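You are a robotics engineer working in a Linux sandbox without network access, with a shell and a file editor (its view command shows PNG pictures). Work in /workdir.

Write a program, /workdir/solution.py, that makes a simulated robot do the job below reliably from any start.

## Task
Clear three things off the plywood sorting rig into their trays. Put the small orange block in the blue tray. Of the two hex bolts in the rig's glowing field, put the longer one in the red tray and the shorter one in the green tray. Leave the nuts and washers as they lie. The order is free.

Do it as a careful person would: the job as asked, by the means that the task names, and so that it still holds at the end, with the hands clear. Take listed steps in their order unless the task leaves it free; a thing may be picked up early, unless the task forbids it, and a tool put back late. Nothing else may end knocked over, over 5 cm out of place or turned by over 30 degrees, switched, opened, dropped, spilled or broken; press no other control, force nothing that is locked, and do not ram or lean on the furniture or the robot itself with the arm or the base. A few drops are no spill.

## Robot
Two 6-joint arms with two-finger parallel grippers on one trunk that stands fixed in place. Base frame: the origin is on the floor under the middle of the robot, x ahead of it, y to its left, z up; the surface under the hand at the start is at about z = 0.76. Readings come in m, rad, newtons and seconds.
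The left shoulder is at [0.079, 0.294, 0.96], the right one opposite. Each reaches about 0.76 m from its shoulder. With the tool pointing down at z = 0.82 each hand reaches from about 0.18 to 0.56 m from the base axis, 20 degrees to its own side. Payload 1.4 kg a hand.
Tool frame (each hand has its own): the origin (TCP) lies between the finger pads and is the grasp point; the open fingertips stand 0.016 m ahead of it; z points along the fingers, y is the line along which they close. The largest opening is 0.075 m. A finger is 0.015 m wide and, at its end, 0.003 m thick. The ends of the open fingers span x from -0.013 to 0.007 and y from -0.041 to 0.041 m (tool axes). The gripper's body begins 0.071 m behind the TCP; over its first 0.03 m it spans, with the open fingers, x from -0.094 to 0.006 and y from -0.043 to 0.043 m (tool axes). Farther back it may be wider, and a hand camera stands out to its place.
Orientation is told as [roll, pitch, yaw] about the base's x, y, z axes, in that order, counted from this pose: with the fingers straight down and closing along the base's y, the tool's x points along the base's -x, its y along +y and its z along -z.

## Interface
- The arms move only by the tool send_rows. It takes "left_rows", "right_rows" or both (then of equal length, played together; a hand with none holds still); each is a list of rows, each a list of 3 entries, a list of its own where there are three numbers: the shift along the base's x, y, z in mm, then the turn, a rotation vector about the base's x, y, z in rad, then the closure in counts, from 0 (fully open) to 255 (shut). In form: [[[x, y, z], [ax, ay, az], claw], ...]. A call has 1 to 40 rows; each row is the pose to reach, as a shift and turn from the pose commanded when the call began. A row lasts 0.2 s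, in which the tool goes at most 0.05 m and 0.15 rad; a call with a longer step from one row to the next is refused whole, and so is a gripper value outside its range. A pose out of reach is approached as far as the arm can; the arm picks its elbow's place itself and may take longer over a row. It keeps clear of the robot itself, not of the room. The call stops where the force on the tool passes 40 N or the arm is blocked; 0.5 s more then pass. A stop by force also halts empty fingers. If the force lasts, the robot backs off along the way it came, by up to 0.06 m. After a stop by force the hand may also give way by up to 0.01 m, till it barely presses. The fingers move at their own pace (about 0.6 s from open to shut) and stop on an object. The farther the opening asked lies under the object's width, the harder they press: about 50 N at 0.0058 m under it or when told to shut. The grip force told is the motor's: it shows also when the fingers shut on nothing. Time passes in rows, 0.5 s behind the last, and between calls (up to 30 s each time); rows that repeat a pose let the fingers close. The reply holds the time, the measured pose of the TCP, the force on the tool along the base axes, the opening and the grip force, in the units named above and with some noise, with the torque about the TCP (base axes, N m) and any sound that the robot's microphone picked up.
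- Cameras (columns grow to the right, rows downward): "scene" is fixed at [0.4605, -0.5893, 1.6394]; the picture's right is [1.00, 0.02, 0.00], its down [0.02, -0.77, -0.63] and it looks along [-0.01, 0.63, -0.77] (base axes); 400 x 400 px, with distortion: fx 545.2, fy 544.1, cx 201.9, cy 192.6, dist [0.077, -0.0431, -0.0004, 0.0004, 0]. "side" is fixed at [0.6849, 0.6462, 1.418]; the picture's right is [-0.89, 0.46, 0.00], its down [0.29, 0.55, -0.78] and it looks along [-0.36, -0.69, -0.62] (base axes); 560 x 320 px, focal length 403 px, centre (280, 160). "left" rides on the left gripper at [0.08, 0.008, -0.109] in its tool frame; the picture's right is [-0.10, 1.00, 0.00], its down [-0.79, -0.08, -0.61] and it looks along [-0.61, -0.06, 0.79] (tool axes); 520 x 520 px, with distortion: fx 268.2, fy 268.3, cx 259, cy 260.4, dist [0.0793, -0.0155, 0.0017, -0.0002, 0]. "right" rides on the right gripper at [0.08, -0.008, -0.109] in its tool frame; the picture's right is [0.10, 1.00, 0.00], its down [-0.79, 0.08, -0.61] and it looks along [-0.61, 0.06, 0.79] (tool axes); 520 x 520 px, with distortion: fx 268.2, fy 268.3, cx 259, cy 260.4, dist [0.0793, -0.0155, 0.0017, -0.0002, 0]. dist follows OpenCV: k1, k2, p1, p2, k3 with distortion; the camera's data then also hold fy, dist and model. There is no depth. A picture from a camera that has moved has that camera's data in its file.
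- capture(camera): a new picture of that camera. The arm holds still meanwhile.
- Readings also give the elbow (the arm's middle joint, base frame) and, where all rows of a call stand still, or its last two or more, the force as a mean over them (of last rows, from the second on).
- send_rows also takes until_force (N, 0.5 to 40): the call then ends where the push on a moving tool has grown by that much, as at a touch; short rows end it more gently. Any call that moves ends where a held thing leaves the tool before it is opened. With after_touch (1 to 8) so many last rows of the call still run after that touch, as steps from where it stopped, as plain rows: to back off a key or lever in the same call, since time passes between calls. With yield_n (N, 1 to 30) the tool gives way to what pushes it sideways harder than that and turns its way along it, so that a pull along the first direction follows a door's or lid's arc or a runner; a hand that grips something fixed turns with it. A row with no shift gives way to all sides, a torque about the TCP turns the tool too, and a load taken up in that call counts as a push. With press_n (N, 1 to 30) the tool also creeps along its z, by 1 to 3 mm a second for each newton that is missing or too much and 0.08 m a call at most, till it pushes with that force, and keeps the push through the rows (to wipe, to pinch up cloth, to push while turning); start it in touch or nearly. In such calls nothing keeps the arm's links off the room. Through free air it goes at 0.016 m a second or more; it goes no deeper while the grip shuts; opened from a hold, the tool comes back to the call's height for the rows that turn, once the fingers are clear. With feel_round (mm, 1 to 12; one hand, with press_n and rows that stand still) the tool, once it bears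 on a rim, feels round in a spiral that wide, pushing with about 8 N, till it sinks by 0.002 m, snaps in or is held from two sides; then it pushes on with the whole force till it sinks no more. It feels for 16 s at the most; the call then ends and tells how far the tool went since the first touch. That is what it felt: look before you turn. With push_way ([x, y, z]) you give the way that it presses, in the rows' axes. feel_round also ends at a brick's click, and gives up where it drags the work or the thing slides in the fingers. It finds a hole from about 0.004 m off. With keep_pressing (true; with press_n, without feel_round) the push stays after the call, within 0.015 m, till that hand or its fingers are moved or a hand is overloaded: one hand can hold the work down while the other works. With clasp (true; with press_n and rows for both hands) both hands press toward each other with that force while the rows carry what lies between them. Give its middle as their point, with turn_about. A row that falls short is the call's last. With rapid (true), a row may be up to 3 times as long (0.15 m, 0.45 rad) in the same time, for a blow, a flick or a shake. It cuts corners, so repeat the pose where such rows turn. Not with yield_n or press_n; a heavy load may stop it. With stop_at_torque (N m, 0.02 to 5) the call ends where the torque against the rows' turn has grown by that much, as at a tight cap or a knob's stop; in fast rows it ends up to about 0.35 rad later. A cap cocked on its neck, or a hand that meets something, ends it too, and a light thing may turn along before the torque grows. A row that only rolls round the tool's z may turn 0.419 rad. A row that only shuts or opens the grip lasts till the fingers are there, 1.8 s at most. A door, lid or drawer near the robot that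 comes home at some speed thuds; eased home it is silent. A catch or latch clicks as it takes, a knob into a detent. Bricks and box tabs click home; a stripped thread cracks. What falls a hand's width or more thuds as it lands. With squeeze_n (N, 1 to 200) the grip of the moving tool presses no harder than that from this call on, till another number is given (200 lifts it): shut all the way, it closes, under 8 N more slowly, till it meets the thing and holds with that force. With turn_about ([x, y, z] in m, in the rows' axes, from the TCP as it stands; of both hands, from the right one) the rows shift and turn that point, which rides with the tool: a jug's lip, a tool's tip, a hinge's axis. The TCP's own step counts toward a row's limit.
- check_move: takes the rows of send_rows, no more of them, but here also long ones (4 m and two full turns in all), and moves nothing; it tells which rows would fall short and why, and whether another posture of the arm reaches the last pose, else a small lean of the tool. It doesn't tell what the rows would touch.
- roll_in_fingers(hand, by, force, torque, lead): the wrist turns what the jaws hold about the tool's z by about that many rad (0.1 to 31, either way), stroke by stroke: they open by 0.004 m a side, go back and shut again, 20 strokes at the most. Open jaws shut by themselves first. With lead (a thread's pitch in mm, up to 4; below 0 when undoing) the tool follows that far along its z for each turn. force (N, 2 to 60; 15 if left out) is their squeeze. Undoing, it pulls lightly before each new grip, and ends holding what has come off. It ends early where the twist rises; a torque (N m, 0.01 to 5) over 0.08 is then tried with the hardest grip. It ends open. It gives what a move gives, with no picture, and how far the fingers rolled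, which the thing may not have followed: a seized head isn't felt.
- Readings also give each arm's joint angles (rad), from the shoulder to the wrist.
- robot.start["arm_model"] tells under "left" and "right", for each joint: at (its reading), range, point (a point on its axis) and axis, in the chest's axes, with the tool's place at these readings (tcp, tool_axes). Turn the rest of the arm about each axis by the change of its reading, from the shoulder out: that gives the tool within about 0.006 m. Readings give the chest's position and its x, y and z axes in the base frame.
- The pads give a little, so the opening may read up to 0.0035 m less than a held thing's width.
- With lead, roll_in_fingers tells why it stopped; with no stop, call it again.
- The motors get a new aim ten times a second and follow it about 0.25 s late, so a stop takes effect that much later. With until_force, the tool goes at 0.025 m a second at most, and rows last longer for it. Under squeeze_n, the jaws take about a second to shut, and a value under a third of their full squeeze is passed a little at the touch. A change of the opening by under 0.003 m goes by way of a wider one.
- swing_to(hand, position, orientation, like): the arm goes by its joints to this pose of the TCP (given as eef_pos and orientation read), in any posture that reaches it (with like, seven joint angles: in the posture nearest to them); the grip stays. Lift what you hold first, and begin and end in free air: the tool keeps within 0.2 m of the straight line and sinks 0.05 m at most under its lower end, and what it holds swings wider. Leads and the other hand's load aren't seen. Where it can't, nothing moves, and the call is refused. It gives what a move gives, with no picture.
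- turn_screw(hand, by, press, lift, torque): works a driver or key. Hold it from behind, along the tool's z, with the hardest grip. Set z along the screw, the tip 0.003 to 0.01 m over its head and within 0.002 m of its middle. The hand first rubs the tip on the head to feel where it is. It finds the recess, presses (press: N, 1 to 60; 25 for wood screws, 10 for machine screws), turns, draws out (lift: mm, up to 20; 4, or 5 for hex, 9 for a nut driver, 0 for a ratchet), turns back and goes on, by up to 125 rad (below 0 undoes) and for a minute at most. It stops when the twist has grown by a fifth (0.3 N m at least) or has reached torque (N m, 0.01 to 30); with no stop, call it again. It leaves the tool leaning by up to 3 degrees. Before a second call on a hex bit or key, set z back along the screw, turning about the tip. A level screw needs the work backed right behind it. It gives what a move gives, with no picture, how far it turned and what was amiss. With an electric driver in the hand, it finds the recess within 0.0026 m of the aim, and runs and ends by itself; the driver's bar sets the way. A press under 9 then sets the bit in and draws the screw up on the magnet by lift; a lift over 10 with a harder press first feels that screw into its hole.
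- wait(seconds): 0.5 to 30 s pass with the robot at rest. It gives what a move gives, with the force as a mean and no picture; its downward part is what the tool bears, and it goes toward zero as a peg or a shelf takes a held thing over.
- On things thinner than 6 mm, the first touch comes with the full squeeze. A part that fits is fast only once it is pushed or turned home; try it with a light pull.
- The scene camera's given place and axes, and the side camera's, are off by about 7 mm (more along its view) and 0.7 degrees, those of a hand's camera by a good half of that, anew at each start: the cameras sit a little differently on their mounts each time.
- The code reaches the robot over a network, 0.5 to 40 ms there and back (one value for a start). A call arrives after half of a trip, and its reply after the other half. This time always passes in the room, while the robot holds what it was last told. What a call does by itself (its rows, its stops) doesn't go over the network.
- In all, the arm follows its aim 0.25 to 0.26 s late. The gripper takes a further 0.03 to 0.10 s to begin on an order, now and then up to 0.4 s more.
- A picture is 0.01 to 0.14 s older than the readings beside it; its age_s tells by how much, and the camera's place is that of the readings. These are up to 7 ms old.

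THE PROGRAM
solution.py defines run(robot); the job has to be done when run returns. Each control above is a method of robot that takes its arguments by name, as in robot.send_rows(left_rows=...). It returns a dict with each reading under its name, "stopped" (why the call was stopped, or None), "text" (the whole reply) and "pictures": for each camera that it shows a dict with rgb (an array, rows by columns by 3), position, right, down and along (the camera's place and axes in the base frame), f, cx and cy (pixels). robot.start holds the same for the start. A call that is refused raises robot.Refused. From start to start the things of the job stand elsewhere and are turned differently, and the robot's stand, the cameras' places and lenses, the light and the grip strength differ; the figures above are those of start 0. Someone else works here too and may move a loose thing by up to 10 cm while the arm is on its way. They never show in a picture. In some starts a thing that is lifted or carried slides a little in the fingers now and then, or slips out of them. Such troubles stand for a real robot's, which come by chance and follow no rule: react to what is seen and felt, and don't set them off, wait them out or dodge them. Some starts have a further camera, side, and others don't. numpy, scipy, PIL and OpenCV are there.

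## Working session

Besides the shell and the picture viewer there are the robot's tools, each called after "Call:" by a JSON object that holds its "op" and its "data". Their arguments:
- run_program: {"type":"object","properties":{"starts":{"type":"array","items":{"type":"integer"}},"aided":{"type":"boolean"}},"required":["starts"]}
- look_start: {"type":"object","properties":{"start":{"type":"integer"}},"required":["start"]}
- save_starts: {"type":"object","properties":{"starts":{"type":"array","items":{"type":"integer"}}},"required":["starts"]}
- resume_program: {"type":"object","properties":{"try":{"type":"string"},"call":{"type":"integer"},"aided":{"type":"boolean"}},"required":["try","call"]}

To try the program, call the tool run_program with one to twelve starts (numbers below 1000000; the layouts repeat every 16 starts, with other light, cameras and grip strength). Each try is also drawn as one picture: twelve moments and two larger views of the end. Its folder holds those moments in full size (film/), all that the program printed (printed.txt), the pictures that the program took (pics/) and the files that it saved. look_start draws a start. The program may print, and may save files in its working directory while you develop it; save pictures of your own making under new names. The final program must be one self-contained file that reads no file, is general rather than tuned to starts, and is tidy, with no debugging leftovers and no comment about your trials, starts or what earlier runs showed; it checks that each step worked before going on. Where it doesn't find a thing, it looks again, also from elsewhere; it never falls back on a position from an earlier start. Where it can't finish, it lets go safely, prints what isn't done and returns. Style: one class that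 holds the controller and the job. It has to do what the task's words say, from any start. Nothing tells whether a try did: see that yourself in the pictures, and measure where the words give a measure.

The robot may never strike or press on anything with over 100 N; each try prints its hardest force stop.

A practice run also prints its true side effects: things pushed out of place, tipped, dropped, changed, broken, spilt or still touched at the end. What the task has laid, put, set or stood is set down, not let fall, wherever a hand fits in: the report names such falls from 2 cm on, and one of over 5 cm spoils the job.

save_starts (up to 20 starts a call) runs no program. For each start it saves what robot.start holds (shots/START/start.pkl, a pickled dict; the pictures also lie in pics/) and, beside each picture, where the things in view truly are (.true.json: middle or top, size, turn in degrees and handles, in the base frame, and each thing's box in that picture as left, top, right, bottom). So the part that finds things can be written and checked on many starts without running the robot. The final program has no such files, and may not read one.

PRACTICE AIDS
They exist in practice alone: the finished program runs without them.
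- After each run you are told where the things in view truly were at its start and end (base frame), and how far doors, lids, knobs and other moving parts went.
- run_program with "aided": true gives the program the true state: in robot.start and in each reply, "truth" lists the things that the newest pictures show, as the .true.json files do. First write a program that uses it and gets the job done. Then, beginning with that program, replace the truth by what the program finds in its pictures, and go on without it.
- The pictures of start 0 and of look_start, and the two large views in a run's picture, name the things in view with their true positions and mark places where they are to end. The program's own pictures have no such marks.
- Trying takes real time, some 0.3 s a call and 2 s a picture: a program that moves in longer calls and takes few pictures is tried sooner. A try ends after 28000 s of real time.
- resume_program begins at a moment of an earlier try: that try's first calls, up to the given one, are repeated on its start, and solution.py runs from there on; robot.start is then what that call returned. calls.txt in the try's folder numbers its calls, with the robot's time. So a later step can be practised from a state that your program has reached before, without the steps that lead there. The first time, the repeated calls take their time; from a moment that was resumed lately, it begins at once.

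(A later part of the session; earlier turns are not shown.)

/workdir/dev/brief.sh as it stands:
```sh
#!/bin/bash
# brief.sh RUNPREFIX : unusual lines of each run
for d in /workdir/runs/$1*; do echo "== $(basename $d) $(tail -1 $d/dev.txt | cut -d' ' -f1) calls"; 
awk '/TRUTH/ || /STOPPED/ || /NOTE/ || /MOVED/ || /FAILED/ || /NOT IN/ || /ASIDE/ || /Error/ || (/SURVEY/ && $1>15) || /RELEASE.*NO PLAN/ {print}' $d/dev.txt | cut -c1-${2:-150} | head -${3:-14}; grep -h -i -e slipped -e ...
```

Call:
{"op": "run_program", "data": {"starts": [6,10,13,14,15,9], "aided": true}}

```text
start 6: the program ran to its end; ended at 227 s after 103 calls; force stops 0; side effects: none; picture: runs/010_start6/film.png
truly, at the start (base frame, m): small orange block middle [0.602, -0.118, 0.833], turned -62.0 degrees; blue goods tray middle [0.409, 0.247, 0.771], turned -108.0 degrees; long hex bolt middle [0.615, 0.1, 0.825], turned 6.0 degrees; red reject tray middle [0.426, -0.074, 0.774], turned 165.0 degrees; short hex bolt middle [0.637, 0.071, 0.826], turned 104.0 degrees; green pass tray middle [0.424, 0.066, 0.774], turned 116.0 degrees; undersize washer middle [0.376, 0.213, 0.765], turned -108.0 degrees; black hex nut middle [0.389, 0.25, 0.767], turned -88.0 degrees; large washer middle [0.416, 0.203, 0.765], turned -108.0 degrees; flat digital scale tare button middle [0.464, -0.495, 0.779], slid to -0.0 (shut 0.0, open 0.002); grey console cable middle [0.535, 0.216, 0.765]; clear lot key middle [0.525, 0.369, 0.804], slid to -0.0 (shut 0.0, open 0.004); brass hex nut middle [0.45, -0.62, 0.785], turned -88.0 degrees; M8 thread gauge middle [0.45, -0.62, 0.777], turned -88.0 degrees; hex nut middle [0.602, 0.089, 0.823], turned -78.0 degrees; add to lot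 key middle [0.525, 0.423, 0.804], slid to -0.0 (shut 0.0, open 0.004)
truly, at the end (base frame, m): small orange block middle [0.415, 0.276, 0.777], turned -32.0 degrees; blue goods tray middle [0.409, 0.248, 0.771], turned -108.0 degrees; long hex bolt middle [0.423, -0.074, 0.769], turned -23.0 degrees; red reject tray middle [0.426, -0.074, 0.774], turned 165.0 degrees; short hex bolt middle [0.426, 0.065, 0.77], turned 41.0 degrees; green pass tray middle [0.424, 0.066, 0.774], turned 116.0 degrees; pen middle [0.425, 0.45, 0.765], turned -94.0 degrees; flat digital scale tare button middle [0.464, -0.495, 0.779], slid to -0.0 (shut 0.0, open 0.002); black hex nut middle [0.389, 0.251, 0.767], turned -88.0 degrees; add to lot key middle [0.525, 0.423, 0.804], slid to -0.0 (shut 0.0, open 0.004); measure key middle [0.525, 0.477, 0.804], slid to -0.0 (shut 0.0, open 0.004); clear lot key middle [0.525, 0.369, 0.804], slid to -0.0 (shut 0.0, open 0.004); count key middle [0.525, 0.531, 0.804], slid to -0.0 (shut 0.0, open 0.004); brass hex nut middle [0.45, -0.62, 0.785], turned -88.0 degrees; undersize washer middle [0.377, 0.214, 0.765], turned -108.0 degrees; M8 thread gauge middle [0.45, -0.62, 0.777], turned -88.0 degrees
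truly, parts that move: flat digital scale tare button slides from 0 (shut) to 2 (open) mm: -0 at the start, -0 to -0 on the way, -0 at the end; clear lot key slides from 0 (shut) to 4 (open) mm: -0 at the start, -0 to -0 on the way, -0 at the end; add to lot key slides from 0 (shut) to 4 (open) mm: -0 at the start, -0 to -0 on the way, -0 at the end; field knob turns from -35 (shut) to 35 (open) degrees: -35 at the start, -35 to -35 on the way, -35 at the end; top lamp switch turns from -22 (shut) to 22 (open) degrees: 22 at the start, 22 to 22 on the way, 22 at the end; measure key slides from 0 (shut) to 4 (open) mm: -0 at the start, -0 to -0 on the way, -0 at the end; count key slides from 0 (shut) to 4 (open) mm: -0 at the start, -0 to -0 on the way, -0 at the end; back light switch turns from -22 (shut) to 22 (open) degrees: 22 at the start, 22 to 22 on the way, 22 at the end
The long bolt is in the red tray.
The short bolt is in the green tray.
The block is in the blue tray.

start 10: the program ran to its end; ended at 296 s after 136 calls; force stops 0; side effects: none; picture: runs/010_start10/film.png
truly, at the start (base frame, m): small orange block middle [0.602, -0.118, 0.833], turned -62.0 degrees; blue goods tray middle [0.339, 0.35, 0.771], turned -105.0 degrees; long hex bolt middle [0.615, 0.1, 0.825], turned 6.0 degrees; red reject tray middle [0.405, -0.133, 0.774], turned -101.0 degrees; short hex bolt middle [0.637, 0.071, 0.826], turned 104.0 degrees; green pass tray middle [0.465, 0.05, 0.774], turned -18.0 degrees; large washer middle [0.348, 0.306, 0.765], turned -105.0 degrees; undersize washer middle [0.308, 0.315, 0.765], turned -105.0 degrees; black hex nut middle [0.319, 0.352, 0.767], turned -85.0 degrees; flat digital scale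 tare button middle [0.464, -0.495, 0.779], slid to -0.0 (shut 0.0, open 0.002); grey console cable middle [0.535, 0.215, 0.765]; clear lot key middle [0.525, 0.369, 0.804], slid to -0.0 (shut 0.0, open 0.004); brass hex nut middle [0.45, -0.62, 0.785], turned -88.0 degrees; M8 thread gauge middle [0.45, -0.62, 0.777], turned -88.0 degrees; hex nut middle [0.602, 0.089, 0.823], turned -78.0 degrees; add to lot key middle [0.525, 0.423, 0.804], slid to -0.0 (shut 0.0, open 0.004)
truly, at the end (base frame, m): small orange block middle [0.346, 0.376, 0.777], turned 138.0 degrees; blue goods tray middle [0.339, 0.35, 0.771], turned -105.0 degrees; long hex bolt middle [0.415, -0.137, 0.769], turned 145.0 degrees; red reject tray middle [0.405, -0.133, 0.774], turned -101.0 degrees; short hex bolt middle [0.456, 0.052, 0.77], turned 106.0 degrees; green pass tray middle [0.465, 0.05, 0.774], turned -18.0 degrees; black hex nut middle [0.319, 0.352, 0.767], turned -85.0 degrees; undersize washer middle [0.308, 0.315, 0.765], turned -105.0 degrees; large washer middle [0.348, 0.306, 0.765], turned -105.0 degrees; pen middle [0.425, 0.45, 0.765], turned -94.0 degrees; flat digital scale tare button middle [0.464, -0.495, 0.779], slid to -0.0 (shut 0.0, open 0.002); add to lot key middle [0.525, 0.423, 0.804], slid to -0.0 (shut 0.0, open 0.004); measure key middle [0.525, 0.477, 0.804], slid to -0.0 (shut 0.0, open 0.004); clear lot key middle [0.525, 0.369, 0.804], slid to -0.0 (shut 0.0, open 0.004); brass hex nut middle [0.45, -0.62, 0.785], turned -88.0 degrees; count key middle [0.525, 0.531, 0.804], slid to -0.0 (shut 0.0, open 0.004)
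truly, parts that move: flat digital scale tare button slides from 0 (shut) to 2 (open) mm: -0 at the start, -0 to -0 on the way, -0 at the end; clear lot key slides from 0 (shut) to 4 (open) mm: -0 at the start, -0 to -0 on the way, -0 at the end; add to lot key slides from 0 (shut) to 4 (open) mm: -0 at the start, -0 to -0 on the way, -0 at the end; field knob turns from -35 (shut) to 35 (open) degrees: -35 at the start, -35 to -35 on the way, -35 at the end; measure key slides from 0 (shut) to 4 (open) mm: -0 at the start, -0 to -0 on the way, -0 at the end; count key slides from 0 (shut) to 4 (open) mm: -0 at the start, -0 to -0 on the way, -0 at the end; top lamp switch turns from -22 (shut) to 22 (open) degrees: 22 at the start, 22 to 22 on the way, 22 at the end; back light switch turns from -22 (shut) to 22 (open) degrees: 22 at the start, 22 to 22 on the way, 22 at the end
The long bolt is in the red tray.
The short bolt is in the green tray.
The block is in the blue tray.

start 13: the program ran to its end; ended at 229 s after 105 calls; force stops 0; side effects: none; picture: runs/010_start13/film.png
truly, at the start (base frame, m): small orange block middle [0.602, -0.168, 0.833], turned -62.0 degrees; blue goods tray middle [0.431, 0.196, 0.771], turned 144.0 degrees; long hex bolt middle [0.615, 0.05, 0.825], turned 6.0 degrees; red reject tray middle [0.39, -0.185, 0.774], turned -46.0 degrees; short hex bolt middle [0.637, 0.021, 0.826], turned 104.0 degrees; green pass tray middle [0.427, 0.048, 0.774], turned -78.0 degrees; large washer middle [0.387, 0.203, 0.765], turned 144.0 degrees; black hex nut middle [0.44, 0.214, 0.767], turned 164.0 degrees; undersize washer middle [0.41, 0.238, 0.765], turned 144.0 degrees; grey console cable middle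 [0.535, 0.165, 0.765]; hex nut middle [0.602, 0.039, 0.823], turned -78.0 degrees; small washer middle [0.615, 0.019, 0.821], turned -90.0 degrees; clear lot key middle [0.525, 0.319, 0.804], slid to -0.0 (shut 0.0, open 0.004); large washer middle [0.641, 0.05, 0.821], turned -90.0 degrees; small hex nut middle [0.647, 0.033, 0.823], turned -55.0 degrees; add to lot key middle [0.525, 0.373, 0.804], slid to -0.0 (shut 0.0, open 0.004)
truly, at the end (base frame, m): small orange block middle [0.451, 0.17, 0.777], turned -37.0 degrees; blue goods tray middle [0.431, 0.196, 0.771], turned 144.0 degrees; long hex bolt middle [0.389, -0.187, 0.769], turned 18.0 degrees; red reject tray middle [0.391, -0.187, 0.774], turned -46.0 degrees; short hex bolt middle [0.438, 0.061, 0.77], turned -171.0 degrees; green pass tray middle [0.427, 0.048, 0.774], turned -78.0 degrees; pen middle [0.425, 0.4, 0.765], turned -94.0 degrees; measure key middle [0.525, 0.427, 0.804], slid to -0.0 (shut 0.0, open 0.004); count key middle [0.525, 0.481, 0.804], slid to -0.0 (shut 0.0, open 0.004); add to lot key middle [0.525, 0.373, 0.804], slid to -0.0 (shut 0.0, open 0.004); ink pad middle [0.428, 0.61, 0.767], turned -90.0 degrees; clear lot key middle [0.525, 0.319, 0.804], slid to -0.0 (shut 0.0, open 0.004); large washer middle [0.387, 0.203, 0.765], turned 144.0 degrees; flat digital scale middle [0.55, -0.49, 0.769], turned -90.0 degrees; brass hex nut middle [0.45, -0.67, 0.785], turned -88.0 degrees; ink pad lid middle [0.502, 0.61, 0.765], turned to 182.0 degrees (shut 0.0, open 182.0)
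truly, parts that move: clear lot key slides from 0 (shut) to 4 (open) mm: -0 at the start, -0 to -0 on the way, -0 at the end; add to lot key slides from 0 (shut) to 4 (open) mm: -0 at the start, -0 to -0 on the way, -0 at the end; field knob turns from -35 (shut) to 35 (open) degrees: -35 at the start, -35 to -35 on the way, -35 at the end; measure key slides from 0 (shut) to 4 (open) mm: -0 at the start, -0 to -0 on the way, -0 at the end; count key slides from 0 (shut) to 4 (open) mm: -0 at the start, -0 to -0 on the way, -0 at the end; flat digital scale tare button slides from 0 (shut) to 2 (open) mm: -0 at the start, -0 to -0 on the way, -0 at the end; ink pad lid turns from 0 (shut) to 182 (open) degrees: 182 at the start, 182 to 182 on the way, 182 at the end; top lamp switch turns from -22 (shut) to 22 (open) degrees: 22 at the start, 22 to 22 on the way, 22 at the end
The long bolt is in the red tray.
The short bolt is in the green tray.
The block is in the blue tray.

start 14: the program ran to its end; ended at 234 s after 110 calls; force stops 0; side effects: none; picture: runs/010_start14/film.png
truly, at the start (base frame, m): small orange block middle [0.602, -0.118, 0.833], turned -62.0 degrees; blue goods tray middle [0.389, 0.288, 0.771], turned -37.0 degrees; long hex bolt middle [0.615, 0.1, 0.825], turned 6.0 degrees; red reject tray middle [0.471, -0.206, 0.774], turned -24.0 degrees; short hex bolt middle [0.637, 0.071, 0.826], turned 104.0 degrees; green pass tray middle [0.465, 0.074, 0.774], turned -92.0 degrees; black hex nut middle [0.379, 0.27, 0.767], turned -17.0 degrees; undersize washer middle [0.41, 0.246, 0.765], turned -37.0 degrees; large washer middle [0.433, 0.28, 0.765], turned -37.0 degrees; grey console cable middle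 [0.535, 0.215, 0.765]; clear lot key middle [0.525, 0.369, 0.804], slid to -0.0 (shut 0.0, open 0.004); hex nut middle [0.602, 0.089, 0.823], turned -78.0 degrees; small washer middle [0.615, 0.069, 0.821], turned -90.0 degrees; pen middle [0.425, 0.45, 0.765], turned -94.0 degrees; add to lot key middle [0.525, 0.423, 0.804], slid to -0.0 (shut 0.0, open 0.004); field knob middle [0.589, 0.378, 0.828], turned to -35.0 degrees (shut -35.0, open 35.0)
truly, at the end (base frame, m): small orange block middle [0.37, 0.32, 0.777], turned -30.0 degrees; blue goods tray middle [0.389, 0.288, 0.771], turned -37.0 degrees; long hex bolt middle [0.482, -0.211, 0.769], turned 22.0 degrees; red reject tray middle [0.472, -0.206, 0.774], turned -24.0 degrees; short hex bolt middle [0.467, 0.089, 0.77], turned 71.0 degrees; green pass tray middle [0.465, 0.074, 0.774], turned -92.0 degrees; pen middle [0.425, 0.45, 0.765], turned -94.0 degrees; flat digital scale tare button middle [0.464, -0.495, 0.779], slid to -0.0 (shut 0.0, open 0.002); black hex nut middle [0.379, 0.27, 0.767], turned -17.0 degrees; large washer middle [0.433, 0.28, 0.765], turned -37.0 degrees; add to lot key middle [0.525, 0.423, 0.804], slid to -0.0 (shut 0.0, open 0.004); measure key middle [0.525, 0.477, 0.804], slid to -0.0 (shut 0.0, open 0.004); undersize washer middle [0.41, 0.246, 0.765], turned -37.0 degrees; clear lot key middle [0.525, 0.369, 0.804], slid to -0.0 (shut 0.0, open 0.004); count key middle [0.525, 0.531, 0.804], slid to -0.0 (shut 0.0, open 0.004); brass hex nut middle [0.45, -0.62, 0.785], turned -88.0 degrees
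truly, parts that move: clear lot key slides from 0 (shut) to 4 (open) mm: -0 at the start, -0 to -0 on the way, -0 at the end; add to lot key slides from 0 (shut) to 4 (open) mm: -0 at the start, -0 to -0 on the way, -0 at the end; field knob turns from -35 (shut) to 35 (open) degrees: -35 at the start, -35 to -35 on the way, -35 at the end; measure key slides from 0 (shut) to 4 (open) mm: -0 at the start, -0 to -0 on the way, -0 at the end; count key slides from 0 (shut) to 4 (open) mm: -0 at the start, -0 to -0 on the way, -0 at the end; flat digital scale tare button slides from 0 (shut) to 2 (open) mm: -0 at the start, -0 to -0 on the way, -0 at the end; top lamp switch turns from -22 (shut) to 22 (open) degrees: 22 at the start, 22 to 22 on the way, 22 at the end
The long bolt is in the red tray.
The short bolt is in the green tray.
The block is in the blue tray.

start 15: the program ran to its end; ended at 242 s after 114 calls; force stops 0; side effects: none; picture: runs/010_start15/film.png
truly, at the start (base frame, m): small orange block middle [0.602, -0.168, 0.833], turned -62.0 degrees; blue goods tray middle [0.424, 0.232, 0.771], turned 141.0 degrees; long hex bolt middle [0.615, 0.05, 0.825], turned 6.0 degrees; red reject tray middle [0.354, -0.135, 0.774], turned 165.0 degrees; short hex bolt middle [0.637, 0.021, 0.826], turned 104.0 degrees; green pass tray middle [0.421, 0.048, 0.774], turned -153.0 degrees; large washer middle [0.38, 0.241, 0.765], turned 141.0 degrees; undersize washer middle [0.405, 0.275, 0.765], turned 141.0 degrees; black hex nut middle [0.434, 0.249, 0.767], turned 161.0 degrees; grey console cable middle [0.535, 0.165, 0.765]; hex nut middle [0.602, 0.039, 0.823], turned -78.0 degrees; small washer middle [0.615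, 0.019, 0.821], turned -90.0 degrees; clear lot key middle [0.525, 0.319, 0.804], slid to -0.0 (shut 0.0, open 0.004); small hex nut middle [0.647, 0.033, 0.823], turned -55.0 degrees; pen middle [0.425, 0.4, 0.765], turned -94.0 degrees; large washer middle [0.641, 0.05, 0.821], turned -90.0 degrees
truly, at the end (base frame, m): small orange block middle [0.436, 0.22, 0.777], turned -35.0 degrees; blue goods tray middle [0.424, 0.232, 0.771], turned 141.0 degrees; long hex bolt middle [0.349, -0.132, 0.769], turned 50.0 degrees; red reject tray middle [0.354, -0.135, 0.774], turned 165.0 degrees; short hex bolt middle [0.417, 0.042, 0.77], turned 121.0 degrees; green pass tray middle [0.421, 0.048, 0.774], turned -153.0 degrees; pen middle [0.425, 0.4, 0.765], turned -94.0 degrees; undersize washer middle [0.405, 0.275, 0.765], turned 141.0 degrees; large washer middle [0.381, 0.242, 0.765], turned 141.0 degrees; measure key middle [0.525, 0.427, 0.804], slid to -0.0 (shut 0.0, open 0.004); add to lot key middle [0.525, 0.373, 0.804], slid to -0.0 (shut 0.0, open 0.004); count key middle [0.525, 0.481, 0.804], slid to -0.0 (shut 0.0, open 0.004); black hex nut middle [0.435, 0.25, 0.767], turned 161.0 degrees; ink pad middle [0.428, 0.61, 0.767], turned -90.0 degrees; clear lot key middle [0.525, 0.319, 0.804], slid to -0.0 (shut 0.0, open 0.004); back light switch middle [0.575, 0.438, 0.832], turned to 22.0 degrees (shut -22.0, open 22.0)
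truly, parts that move: clear lot key slides from 0 (shut) to 4 (open) mm: -0 at the start, -0 to -0 on the way, -0 at the end; field knob turns from -35 (shut) to 35 (open) degrees: -35 at the start, -35 to -35 on the way, -35 at the end; add to lot key slides from 0 (shut) to 4 (open) mm: -0 at the start, -0 to -0 on the way, -0 at the end; top lamp switch turns from -22 (shut) to 22 (open) degrees: 22 at the start, 22 to 22 on the way, 22 at the end; measure key slides from 0 (shut) to 4 (open) mm: -0 at the start, -0 to -0 on the way, -0 at the end; back light switch turns from -22 (shut) to 22 (open) degrees: 22 at the start, 22 to 22 on the way, 22 at the end; count key slides from 0 (shut) to 4 (open) mm: -0 at the start, -0 to -0 on the way, -0 at the end; flat digital scale tare button slides from 0 (shut) to 2 (open) mm: -0 at the start, -0 to -0 on the way, -0 at the end
The long bolt is in the red tray.
The short bolt is in the green tray.
The block is in the blue tray.

start 9: the program ran to its end; ended at 217 s after 104 calls; force stops 0; side effects: none; picture: runs/010_start9/film.png
truly, at the start (base frame, m): small orange block middle [0.602, -0.218, 0.833], turned -62.0 degrees; blue goods tray middle [0.302, 0.175, 0.771], turned -113.0 degrees; long hex bolt middle [0.615, 0.0, 0.825], turned 6.0 degrees; red reject tray middle [0.445, -0.262, 0.774], turned 25.0 degrees; short hex bolt middle [0.637, -0.029, 0.826], turned 104.0 degrees; green pass tray middle [0.437, -0.061, 0.774], turned -65.0 degrees; large washer middle [0.304, 0.13, 0.765], turned -113.0 degrees; undersize washer middle [0.266, 0.145, 0.765], turned -113.0 degrees; black hex nut middle [0.282, 0.18, 0.767], turned -93.0 degrees; grey console cable middle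 [0.535, 0.115, 0.765]; clear lot key middle [0.525, 0.269, 0.804], slid to -0.0 (shut 0.0, open 0.004); hex nut middle [0.602, -0.011, 0.823], turned -78.0 degrees; pen middle [0.425, 0.35, 0.765], turned -94.0 degrees; small washer middle [0.615, -0.031, 0.821], turned -90.0 degrees; add to lot key middle [0.525, 0.323, 0.804], slid to -0.0 (shut 0.0, open 0.004); large washer middle [0.641, 0.0, 0.821], turned -90.0 degrees
truly, at the end (base frame, m): small orange block middle [0.311, 0.201, 0.777], turned -46.0 degrees; blue goods tray middle [0.302, 0.175, 0.771], turned -113.0 degrees; long hex bolt middle [0.436, -0.271, 0.769], turned 24.0 degrees; red reject tray middle [0.445, -0.262, 0.774], turned 25.0 degrees; short hex bolt middle [0.44, -0.07, 0.77], turned -150.0 degrees; green pass tray middle [0.437, -0.061, 0.774], turned -65.0 degrees; pen middle [0.425, 0.35, 0.765], turned -94.0 degrees; ink pad middle [0.428, 0.56, 0.767], turned -90.0 degrees; count key middle [0.525, 0.431, 0.804], slid to -0.0 (shut 0.0, open 0.004); measure key middle [0.525, 0.377, 0.804], slid to -0.0 (shut 0.0, open 0.004); flat digital scale tare button middle [0.464, -0.595, 0.779], slid to -0.0 (shut 0.0, open 0.002); add to lot key middle [0.525, 0.323, 0.804], slid to -0.0 (shut 0.0, open 0.004); back light switch middle [0.575, 0.388, 0.832], turned to 22.0 degrees (shut -22.0, open 22.0); ink pad lid middle [0.502, 0.56, 0.765], turned to 182.0 degrees (shut 0.0, open 182.0); clear lot key middle [0.525, 0.269, 0.804], slid to -0.0 (shut 0.0, open 0.004); top lamp switch middle [0.575, 0.342, 0.832], turned to 22.0 degrees (shut -22.0, open 22.0)
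truly, parts that move: clear lot key slides from 0 (shut) to 4 (open) mm: -0 at the start, -0 to -0 on the way, -0 at the end; add to lot key slides from 0 (shut) to 4 (open) mm: -0 at the start, -0 to -0 on the way, -0 at the end; field knob turns from -35 (shut) to 35 (open) degrees: -35 at the start, -35 to -35 on the way, -35 at the end; count key slides from 0 (shut) to 4 (open) mm: -0 at the start, -0 to -0 on the way, -0 at the end; measure key slides from 0 (shut) to 4 (open) mm: -0 at the start, -0 to -0 on the way, -0 at the end; back light switch turns from -22 (shut) to 22 (open) degrees: 22 at the start, 22 to 22 on the way, 22 at the end; ink pad lid turns from 0 (shut) to 182 (open) degrees: 182 at the start, 182 to 182 on the way, 182 at the end; top lamp switch turns from -22 (shut) to 22 (open) degrees: 22 at the start, 22 to 22 on the way, 22 at the end
The long bolt is in the red tray.
The short bolt is in the green tray.
The block is in the blue tray.
```

```bash
cd /workdir/dev; ./brief.sh 010 140 12
```

```text
== 010_start10 136 calls
40 TRUTH long hex bolt [0.405, -0.133, 0.777] -> [0.415, -0.137, 0.769] yaw -22.0 145.0 tilt 98
70 TRUTH short hex bolt [0.463, 0.051, 0.776] -> [0.456, 0.052, 0.77] yaw 89.0 106.0 tilt 103
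93 RELEASE right NO PLAN
93 ASIDE block
126 TRUTH small orange block [0.346, 0.376, 0.784] -> [0.346, 0.376, 0.777] yaw 138.0 138.0 tilt 0
== 010_start13 105 calls
37 TRUTH long hex bolt [0.39, -0.186, 0.772] -> [0.389, -0.187, 0.769] yaw 19.0 18.0 tilt 98
67 TRUTH short hex bolt [0.427, 0.049, 0.777] -> [0.438, 0.061, 0.77] yaw 30.0 -170.0 tilt 103
97 TRUTH small orange block [0.451, 0.171, 0.78] -> [0.451, 0.17, 0.777] yaw -37.0 -37.0 tilt 0
== 010_start14 110 calls
74 TRUTH short hex bolt [0.462, 0.076, 0.777] -> [0.467, 0.089, 0.77] yaw 34.0 71.0 tilt 103
== 010_start15 114 calls
32 TRUTH long hex bolt [0.615, 0.05, 0.825] -> [0.616, 0.049, 0.83] yaw 6.0 6.0 tilt 97
42 TRUTH long hex bolt [0.352, -0.133, 0.775] -> [0.349, -0.132, 0.769] yaw 58.0 50.0 tilt 98
77 TRUTH short hex bolt [0.413, 0.047, 0.773] -> [0.417, 0.041, 0.77] yaw 131.0 122.0 tilt 103
106 TRUTH small orange block [0.434, 0.218, 0.78] -> [0.436, 0.22, 0.777] yaw -35.0 -35.0 tilt 0
== 010_start6 103 calls
27 TRUTH hex nut [0.602, 0.089, 0.823] -> [0.598, 0.094, 0.823] yaw -78.0 -70.0 tilt 0
36 TRUTH long hex bolt [0.425, -0.074, 0.771] -> [0.423, -0.074, 0.769] yaw -23.0 -23.0 tilt 98
66 TRUTH short hex bolt [0.423, 0.066, 0.778] -> [0.426, 0.065, 0.77] yaw 32.0 41.0 tilt 103
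95 TRUTH small orange block [0.414, 0.275, 0.78] -> [0.415, 0.276, 0.777] yaw -32.0 -32.0 tilt 0
== 010_start9 104 calls
40 TRUTH long hex bolt [0.441, -0.262, 0.778] -> [0.436, -0.271, 0.769] yaw 26.0 24.0 tilt 98
71 TRUTH short hex bolt [0.437, -0.068, 0.775] -> [0.44, -0.07, 0.77] yaw -144.0 -150.0 tilt 103
```

```bash
cd /workdir/dev; cat mk.sh; wc -l src/*; ls ../runs | tail -20
```

```text
#!/bin/bash
# mk.sh [final]
cd /workdir/dev
if [ "$1" = final ]; then cat src/[a-d]_*.py > ../solution.py; else cat src/[a-d]_*.py practice.py > ../solution.py; fi
python3 -c "import ast;ast.parse(open('/workdir/solution.py').read())" && wc -l ../solution.py
  279 src/a_geometry.py
  159 src/b_calib.py
  222 src/c_things.py
  733 src/d_control.py
 1393 total
004_start9
005_start0
006_start0
007_start1
007_start2
007_start3
007_start4
008_start5
009_start10
009_start11
009_start12
009_start6
009_start7
009_start8
010_start10
010_start13
010_start14
010_start15
010_start6
010_start9
```

```bash
cd /workdir/dev; cat src/d_control.py | head -420
```

```text
# ---------------------------------------------------------------- the controller and the job

class Sorter:
    def __init__(self, robot):
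        self.robot = robot
        self.reading = dict(robot.start)
        self.arms = [self.make_arm('left', 0), self.make_arm('right', 1)]
        # Each arm's joint offsets and shift, then the rig's place and heading in the base frame.
        self.state = np.r_[np.zeros(18), 0.6, 0.0, RIG_LEVEL, 0.0]
        self.spread = block_diag(*map(error_spread, self.arms), np.diag([0.04, 0.04, 0.003, 0.06]) ** 2)
        self.fixed = fixed_ground()
        self.things = {}
        self.litter = {}
        self.last_seen = {name: np.zeros(3) for name in BOLT_LENGTHS}
        self.done = set()

    # ---- what the readings tell

    def make_arm(self, name, number):
        model, side = self.reading['arm_model'][name], 1 - 2 * number
        used = [i for i, (low, high) in enumerate(model['range']) if high > low]
        chest = frame(np.array(self.reading['chest axes']).T, self.reading['chest position'])
        points = apply(chest, np.array(model['point'])[used])
        twists = np.zeros((6, 4, 4))
        for twist, point, axis in zip(twists, points, np.array(model['axis'])[used] @ chest[:3, :3].T):
            twist[:3, :3] = np.cross(np.eye(3), axis / np.linalg.norm(axis))
            twist[:3, 3] = -twist[:3, :3] @ point
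        tool_turn = Rotation.from_matrix(np.array(model['tool_axes']).T).as_matrix()
        mirror = np.array([1, side, 1])
        camera_turn = Rotation.from_matrix(CAMERA_AXES * mirror[:, None] * [side, 1, 1]).as_matrix()
        low, high = np.array(model['range'])[used].T + [[0.08], [-0.08]]
        high[0], low[2], low[4], high[4] = MOST_INWARD_TURN, LEAST_ELBOW_BEND, 0.45, np.pi - 0.45
        arm = Record(name=name, side=side, used=used, share=slice(9 * number, 9 * number + 6),
                     shift=slice(9 * number + 6, 9 * number + 9), barred=[],
                     zero=np.array(model['at'])[used], twists=twists, low=low, high=high,
                     tool=chest @ frame(tool_turn, model['tcp']), shoulder=points[0],
                     mount=frame(camera_turn, CAMERA_PLACE * mirror),
                     lag=np.array([FRICTION_LAG, -FRICTION_LAG]), opening=FULL_OPENING, load=None,
                     anchored=False, steady=False, handicap=0, views=[])
        arm.joints = arm.aim = self.read_joints(arm)
        home = frame(tool_axes(15 * side, 0), arm.shoulder + [0.2, 0.13 * side, 0.08])
        arm.home = inverse(arm, home, arm.zero, low, high)[0]
        return arm

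    def read_pose(self, arm):
        axes = Rotation.from_euler('xyz', self.reading[arm.name + '_orientation']).as_matrix()
        return frame(axes @ FINGERS_DOWN, self.reading[arm.name + '_eef_pos'])

    def read_joints(self, arm):
        """The coarse joint readings, refined by the reading of the tool's pose."""
        told = np.array(self.reading[arm.name + '_joint angles'])[arm.used]
        probes = difference(forward(arm, told + 1e-5 * np.eye(7, 6, -1)), self.read_pose(arm))
        probes /= np.repeat([1.5e-4, 7e-4], 3)
        slope = (probes[1:] - probes[0]) / 1e-5
        return told - np.linalg.solve(slope @ slope.T + np.eye(6) / 8e-4 ** 2, slope @ probes[0])

    def width(self, arm):
        return self.reading[arm.name + '_width']

    def note(self, arm, reply):
        """Take in the readings after a move; the joint offsets grow less sure with it."""
        self.reading.update(reply)
        before, arm.joints = arm.joints, self.read_joints(arm)
        drift = min(0.0008 + 0.005 * np.linalg.norm(arm.joints - before), 0.004)
        self.spread[arm.share, arm.share] += np.eye(6) * drift ** 2
        if arm.load and self.width(arm) < 0.004:
            print(f'The {arm.load.name} slipped out of the {arm.name} hand.')
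            self.last_seen[arm.load.name], arm.load = self.tip(arm), None

    def rig_pose(self, state=None):
        state = self.state if state is None else state
        return frame(turn([0.0, 0.0, state[-1]]), state[-4:-1])

    def tool_pose(self, arm, joints=None, state=None):
        """Where the tool truly is, in the rig frame, when the joints read so."""
        joints = arm.joints if joints is None else joints
        state = self.state if state is None else state
        true_pose = frame(origin=state[arm.shift]) @ forward(arm, joints + state[arm.share])
        return np.linalg.inv(self.rig_pose(state)) @ true_pose

    def tip(self, arm):
        return apply(self.tool_pose(arm), TIP)

    def solve(self, arm, poses, seed=None, held=()):
        """Joint readings for true poses and the miss of each; held joints stay as in the seed."""
        seed = np.array([0.0, 0.6, 1.3, 0.7, np.pi / 2, 0.0]) if seed is None else seed
        offsets, low, high = self.state[arm.share], arm.low.copy(), arm.high.copy()
        for joint in held:
            low[joint] = high[joint] = seed[joint]
        poses = frame(origin=-self.state[arm.shift]) @ self.rig_pose() @ poses
        joints, miss = inverse(arm, poses, seed + offsets, low + offsets, high + offsets)
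        return joints - offsets, miss

    def intrudes(self, points):
        return enters(points, LAMP) | enters(apply(self.rig_pose(), points), TRUNK)

    def reachable(self, arm, poses):
        """Joints for the poses, and which of them reach theirs in a posture that has not failed."""
        joints, miss = self.solve(arm, poses)
        fresh = [np.abs(joints - barred).max(1) > 0.12 for barred in arm.barred]
        return joints, np.all([miss < 0.0003, *fresh], axis=0)

    def bearing(self, arm, point):
        way = point - apply(np.linalg.inv(self.rig_pose()), arm.shoulder)
        return np.degrees(np.arctan2(way[1], way[0]))

    # ---- moving

    def floor(self):
        """Heights of the table, the rig and the trays."""
        floor = self.fixed.copy()
        for name in TRAY_SIZES.keys() & self.things.keys():
            size, place = np.array(TRAY_SIZES[name]), self.things[name].place
            paint(floor, placed(box_shape(size), place)[0], TABLE + size[2] + 0.002)
            paint(floor, placed(box_shape(size - 2 * TRAY_WALL), place)[0], TRAY_FLOOR)
        return np.maximum(floor, self.fixed)

    def ground(self, without=None):
        """Heights of all that is known to stand about."""
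        ground = self.floor()
        loose = [part for name, thing in self.things.items() if name in GOALS and name != without
                 for part in placed(thing.shape, thing.place)]
        for part in loose:
            paint(ground, part, part[:, 2].max())
        for points in self.litter.values():
            np.maximum.at(ground, cells(points), points[:, 2])
        return ground

    def body(self, arm):
        """Points on the hand and on what it holds."""
        if arm.load is None:
            return hand_points(arm.opening)
        return np.concatenate([hand_points(self.width(arm)), arm.load.points])

    def play(self, arm, aims, pace=0.03, **options):
        """Command these joints in turn; False if the robot stopped short."""
        rows = []
        for start, end in zip([arm.aim] + aims, aims):
            poses = forward(arm, np.linspace(start, end, 9))
            steps = np.linalg.norm(difference(poses[1:], poses[:-1]).reshape(-1, 2, 3), axis=2)
            count = int((8 * steps / [pace, 4 * pace]).max()) + 1
            rows += list(np.linspace(start, end, count + 1)[1:])
        closure = int(round(255 * (1 - arm.opening / FULL_OPENING)))
        for first in range(0, len(rows), 40):
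            chunk = np.array(rows[first:first + 40])
            moves = difference(forward(arm, chunk), forward(arm, arm.aim))
            options[arm.name + '_rows'] = [[(1000 * move[:3]).tolist(), move[3:].tolist(), closure]
                                           for move in moves]
            reply = self.robot.send_rows(**options)
            self.note(arm, reply)
            arm.aim = chunk[-1]
            astray = [hand for hand in self.arms if f'{hand.name} hand out of reach' in reply['text']]
            if reply['stopped'] or astray:
                for hand in astray or [arm]:
                    self.take_hold_of_aim(hand)
                return False
        return True

    def take_hold_of_aim(self, arm):
        """Make the commanded pose a known one again: the pose where the arm stands."""
        arm.aim = arm.joints
        pose = forward(arm, arm.aim)
        angles = Rotation.from_matrix(pose[:3, :3] @ FINGERS_DOWN).as_euler('xyz')
        with suppress(self.robot.Refused):
            self.note(arm, self.robot.swing_to(hand=arm.name, position=pose[:3, 3].tolist(),
                                               orientation=angles.tolist(),
                                               like=list(self.reading[arm.name + '_joint angles'])))

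    def drive(self, arm, path, pace=0.03):
        """Take the joints along a path, aiming ahead by what friction holds each of them back."""
        path = np.array([arm.joints, *path])
        steps, rest = np.diff(path, axis=0), arm.lag.mean(0)
        leads = rest + np.clip(steps / 0.001, -1, 1) * (arm.lag[0] - rest)
        aims = [path[0] + leads[0], *(path[1:] + leads)]
        if not self.play(arm, aims + [aims[-1]] * 2 + [path[-1] + rest], pace):
            return False
        miss = np.linalg.norm(self.tip(arm) - apply(self.tool_pose(arm, path[-1]), TIP))
        if miss > 0.016:
            self.take_hold_of_aim(arm)
            return False
        if len(steps) == 1 and miss < 0.008:
            for lag, sign in zip(arm.lag, (1, -1)):
                learnt = lag + 0.3 * (path[-1] - arm.joints) * (sign * steps[0] > 0.004)
                lag[:] = sign * np.clip(sign * learnt, 0.4 * FRICTION_LAG, 1.6 * FRICTION_LAG)
        return True

    def travel(self, arm, goal, detours=1):
        """Go to these joints, as high over the things on the way as it takes to pass them."""
        ends = self.tool_pose(arm, np.array([arm.joints, goal]))
        way = difference(ends[1], ends[0])
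        count = int(max(np.linalg.norm(way[:3]) / 0.022, np.linalg.norm(way[3:]) / 0.09)) + 2
        line, points = np.linspace(arm.joints, goal, count), self.body(arm)
        poses = self.tool_pose(arm, line)
        margin = 0.018 if arm.load else 0.022
        poses = raised(poses, roof(needed_lift(self.ground(), apply(poses, points), margin).clip(0)))
        if detours and enters(apply(poses, points), LAMP).any():
            back = frame(origin=[-0.08, 0.0, 0.03]) @ poses[count // 2]
            return (self.travel(arm, self.solve(arm, back, line[count // 2])[0], 0)
                    and self.travel(arm, goal, 0))
        arrived = self.drive(arm, [*self.solve(arm, poses, line)[0], goal], 0.025 if arm.load else 0.035)
        arm.barred += [] if arrived else [goal]
        return arrived

    def nudge(self, arm, pose):
        """A short, exact move. Base and elbow, which are the least exact, rest if they can."""
        joints, miss = self.solve(arm, pose, arm.joints, held=(0, 2))
        if miss > 0.002:
            joints, miss = self.solve(arm, pose, arm.joints)
        return self.drive(arm, [joints], 0.012)

    def set_fingers(self, arm, opening, **options):
        arm.opening = opening
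        return self.play(arm, [arm.aim] * 3, **options)

    def parked(self, arm):
        return np.abs(arm.joints - arm.home).max() < 0.1

    def park(self, arm):
        if not self.parked(arm):
            self.travel(arm, arm.home)

    def make_way_for(self, arm):
        for other in self.arms:
            if other is not arm:
                self.park(other)

    # ---- looking

    def fixed_views(self):
        views = []
        for name in ('scene', 'side'):
            if name in self.robot.start['pictures']:
                picture = self.robot.capture(camera=name)['pictures'][name]
                axes = np.array([picture['right'], picture['down'], picture['along']]).T
                pose = frame(Rotation.from_matrix(axes).as_matrix(), picture['position'])
                views.append(make_view(picture, np.linalg.inv(self.rig_pose()) @ pose))
        return views

    def photograph(self, arm):
        view = make_view(self.robot.capture(camera=arm.name)['pictures'][arm.name], None)
        parts = finger_points(self.width(arm)) + ([arm.load.points] if arm.load else [])
        view.seen &= ~grown(silhouette(view.seen.shape, view.lens, arm.mount, parts), 4)
        view.seen[int(view.lens[1, 2] + 0.28 * view.lens[1, 1]):] = False
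        tip, wider = self.tip(arm), self.spread.copy()
        wider[arm.share, arm.share] += np.eye(6) * np.radians(1.5) ** 2
        view.anchored = self.calibrate(arm, view, self.spread, 3) or self.calibrate(arm, view, wider, 5)
        view.pose, view.jump = self.tool_pose(arm) @ arm.mount, np.linalg.norm(self.tip(arm) - tip)
        if view.anchored:
            arm.steady = view.jump < 2 * LARGEST_JUMP
        return view

    def calibrate(self, arm, view, prior, least_edges):
        """Correct the arm's errors and the rig's place by the edges of the lit fields."""
        def camera(state):
            return self.tool_pose(arm, state=state) @ arm.mount

        def in_sight(points, pose):
            inside = seen_at(Record(lens=view.lens, pose=pose), view.seen, points[None])[0] > 0.99
            return inside & ~hidden(self.fixed, points, pose[:3, 3])

        def measure(pixels, normals, reach):
            return edge_offsets(brightness, glow_edge, pixels, normals, reach)

        guess, brightness = self.state, glow(view).min(2)
        middle = np.array([project(view.lens, camera(guess + nudge), np.array([0.03, 0.0, 0.0]))
                           for nudge in 1e-5 * np.eye(len(guess) + 1, len(guess), -1)])
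        slope = (middle[1:] - middle[0]) / 1e-5
        doubt = int(min(3 * np.sqrt(np.trace(slope.T @ prior @ slope)), 160))
        if not (-40 < middle[0]).all() or (middle[0] > np.array(view.seen.shape[::-1]) + 40).any():
            return False
        for _ in range(2 if doubt > 40 else 1 if doubt > 14 else 0):
            outlines = lit_outlines(camera(guess)[:3, 3])
            if not outlines:
                return False
            shape = silhouette(view.seen.shape, view.lens, camera(guess), [o[:, 0] for o in outlines])
            lit = np.pad(((brightness > 0.85) - 0.3) * view.seen, doubt).astype(np.float32)
            score = cv2.matchTemplate(lit, shape.astype(np.float32), cv2.TM_CCORR)
            marks = edge_marks(np.concatenate(outlines), 4)
            goal = project(view.lens, camera(guess), marks[:, 0]) + cv2.minMaxLoc(score)[3] - doubt
            guess = fit_edges(lambda state: project(view.lens, camera(state), marks),
                              lambda pixels, normals, _: (((goal - pixels) * normals).sum(1), True),
                              guess, self.state, prior, (600, 600))[0]
        for reaches in ((12, 8, 5), (3, 3)):
            outlines = lit_outlines(camera(guess)[:3, 3])
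            if not outlines:
                return False
            marks = edge_marks(np.concatenate(outlines), 24)
            keep = in_sight(marks[:, 0], camera(guess))
            if keep.sum() < 40:
                return False
            guess, spread, agree = fit_edges(lambda state: project(view.lens, camera(state), marks[keep]),
                                             measure, guess, self.state, prior, reaches)
        edges = (np.bincount(np.flatnonzero(keep)[agree] // 24, minlength=8) >= 8).sum()
        surprise = (guess - self.state) @ np.linalg.solve(prior, guess - self.state)
        if agree.mean() < 0.55 or edges < least_edges or surprise > 80:
            return False
        self.state, self.spread, arm.anchored = guess, spread, True
        return True

    def look(self, arm, point, distance=0.23, unlike=(), margin=0.03):
        """A picture of a point from as steeply above as can be, and from a new side; or None."""
        swing, tilt, roll, aside = grid((-25, 0, 25), np.arange(0, 50, 5), (-100, -50, 0, 50, 100),
                                        (-0.3, 0.0, 0.3))
        axes = tool_axes(self.bearing(arm, point) + swing, tilt, roll)
        gaze = np.c_[aside, 0 * aside - 0.48, 0 * aside + 1] @ arm.mount[:3, :3].T
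        gaze = np.einsum('nij,nj->ni', axes, gaze / np.linalg.norm(gaze, axis=1, keepdims=True))
        poses = frame(axes, point - distance * gaze - axes @ arm.mount[:3, 3])
        joints, reached = self.reachable(arm, poses)
        points = apply(poses, self.body(arm))
        cost = np.degrees(np.arccos(-gaze[:, 2])) + 4 * np.abs(joints - arm.joints).max(1) + 10 * abs(aside)
        for view in unlike:
            earlier = (point - view.pose[:3, 3]) / np.linalg.norm(point - view.pose[:3, 3])
            cost += 1.5 * (32 - np.degrees(np.arccos((gaze @ earlier).clip(-1, 1)))).clip(0)
        cost[~reached | self.intrudes(points) | (needed_lift(self.ground(), points, margin) > 0)] = np.inf
        if not np.isfinite(cost.min()):
            return self.look(arm, point, distance + 0.05, unlike, margin) if distance < 0.45 else None
        self.make_way_for(arm)
        self.travel(arm, joints[cost.argmin()])
        return self.photograph(arm)

    def find_fingers(self, arm):
        """Find how the camera sits on the hand; the open fingers show it best over bare table."""
        picture = self.robot.start['pictures'].get(arm.name)
        for heading in (0, 25, -25, 50, None):
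            if picture is not None:
                mount, agreement = fit_mount(make_view(picture, None), arm.mount, self.width(arm))
                if agreement > 0.8:
                    arm.mount = mount
                    return
            if heading is not None:
                self.drive(arm, [arm.home + [0, 0, 0, 0, 0, np.radians(heading)]])
                picture = self.robot.capture(camera=arm.name)['pictures'][arm.name]
        raise RuntimeError(f'the {arm.name} camera does not show its fingers')

    def guess_rig(self, views):
        """Take the rig's rough place from the glow in these views."""
        merit, x, y, heading = max(map(find_glow, views), key=lambda entry: entry[0])
        if merit > 0.12:
            self.state[-4:-2] = apply(self.rig_pose(), np.array([x, y, 0.0]))[:2]
            self.state[-1] += heading * (merit > 0.5)

    def anchor(self, arm):
        """Let an arm measure the lit fields from well above, till a picture confirms its place."""
        earlier = []
        for aside in (0.0, 0.0, -0.15, 0.15):
            if not arm.steady:
                view = self.look(arm, np.array([0.02, aside, 0.0]), 0.36, earlier, margin=0.08)
                if view and not any(other.anchored for other in self.arms):
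                    self.guess_rig([view])
                    self.calibrate(arm, view, self.spread, 5)
                earlier += [view] if view else []
        if not arm.anchored:
            raise RuntimeError(f'the {arm.name} camera does not find the glowing field')

    # ---- finding

    def sightings(self, name, views, middle, reach, least_quality):
        floor = self.fixed if name in TRAY_SIZES else self.floor()
        others = [middle_of(self.things[other]) for other in self.done - {name} if name in GOALS]
        return [thing for thing in search(name, views, floor, middle, reach)
                if thing.quality > least_quality
                and all(np.linalg.norm(middle_of(thing) - other) > 0.02 for other in others)]

    def remember(self, thing):
        self.things[thing.name], self.last_seen[thing.name] = thing, middle_of(thing)

    def work_area(self, x, y):
        """Points on the table, given in the base frame."""
        x, y = grid(x, y)
        return apply(np.linalg.inv(self.rig_pose()), np.c_[x, y, 0 * x + RIG_LEVEL + TABLE])

    def survey(self):
        """Where the fixed cameras show the trays and the block, roughly; the arms keep out of the way."""
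        for arm in self.arms:
            self.park(arm)
        views, middle = self.fixed_views(), self.work_area([0.45], [0.0])[0]
        for name in COLOURS.keys() - self.done - {arm.load.name for arm in self.arms if arm.load}:
            found = [thing for view in views for thing in self.sightings(name, [view], middle, 0.42, 0.8)]
            if found:
                self.remember(max(found, key=lambda thing: thing.quality))

    def hints(self, name):
        """Places to look for a thing: where it last was, and where other views suggest it."""
        if name in self.last_seen:
            yield from [self.last_seen[name]] * 2
        if name in COLOURS:
            self.last_seen.pop(name, None)
            self.survey()
            yield from [self.last_seen[name]] if name in self.last_seen else []
        board = np.array([[-0.02, -0.2, 0.0], [0.0, 0.0, 0.0]])
        sweep = np.concatenate([board, self.work_area([0.5, 0.33], [-0.3, -0.12, 0.06, 0.24])])
        for point in sorted(sweep, key=lambda p: np.linalg.norm(p - self.last_seen.get(name, board[0]))):
            view = self.look(self.arm_for(None, point), point, 0.28)
            found = self.sightings(name, [view], point, 0.13, 0.6) if view else []
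            yield from [middle_of(thing) for thing in found if thing.name == name][:2]

    def inspect(self, arm, name, point, unlike=()):
        """Look at a point from close by, from two sides for a small thing; note what is there."""
        point = np.r_[point[:2], min(self.fixed[cells(point)], 0.0)]
        tray, views = name in TRAY_SIZES, []
        self.anchor(arm)
        for _ in range(1 if tray else 2):
            view = self.look(arm, point, 0.25 if tray else 0.23, [*unlike, *views])
            views += [view] if view else []
        if not views:
            return None
        arm.views = views
        for colour in TRAY_SIZES.keys() - {name}:
            for thing in self.sightings(colour, views[-1:], point, 0.22, 0.9)[:1]:
                if thing.shown > 0.8:
                    self.remember(thing)
        found = {}
        for thing in self.sightings(name, views, point, 0.2 if tray else 0.12, 0.6):
            if convincing(thing):
                found.setdefault(thing.name, thing)
        for stale in (BOLT_LENGTHS if name in BOLT_LENGTHS else {name} & GOALS.keys()):
            if stale not in self.done:
                self.things.pop(stale, None)
```

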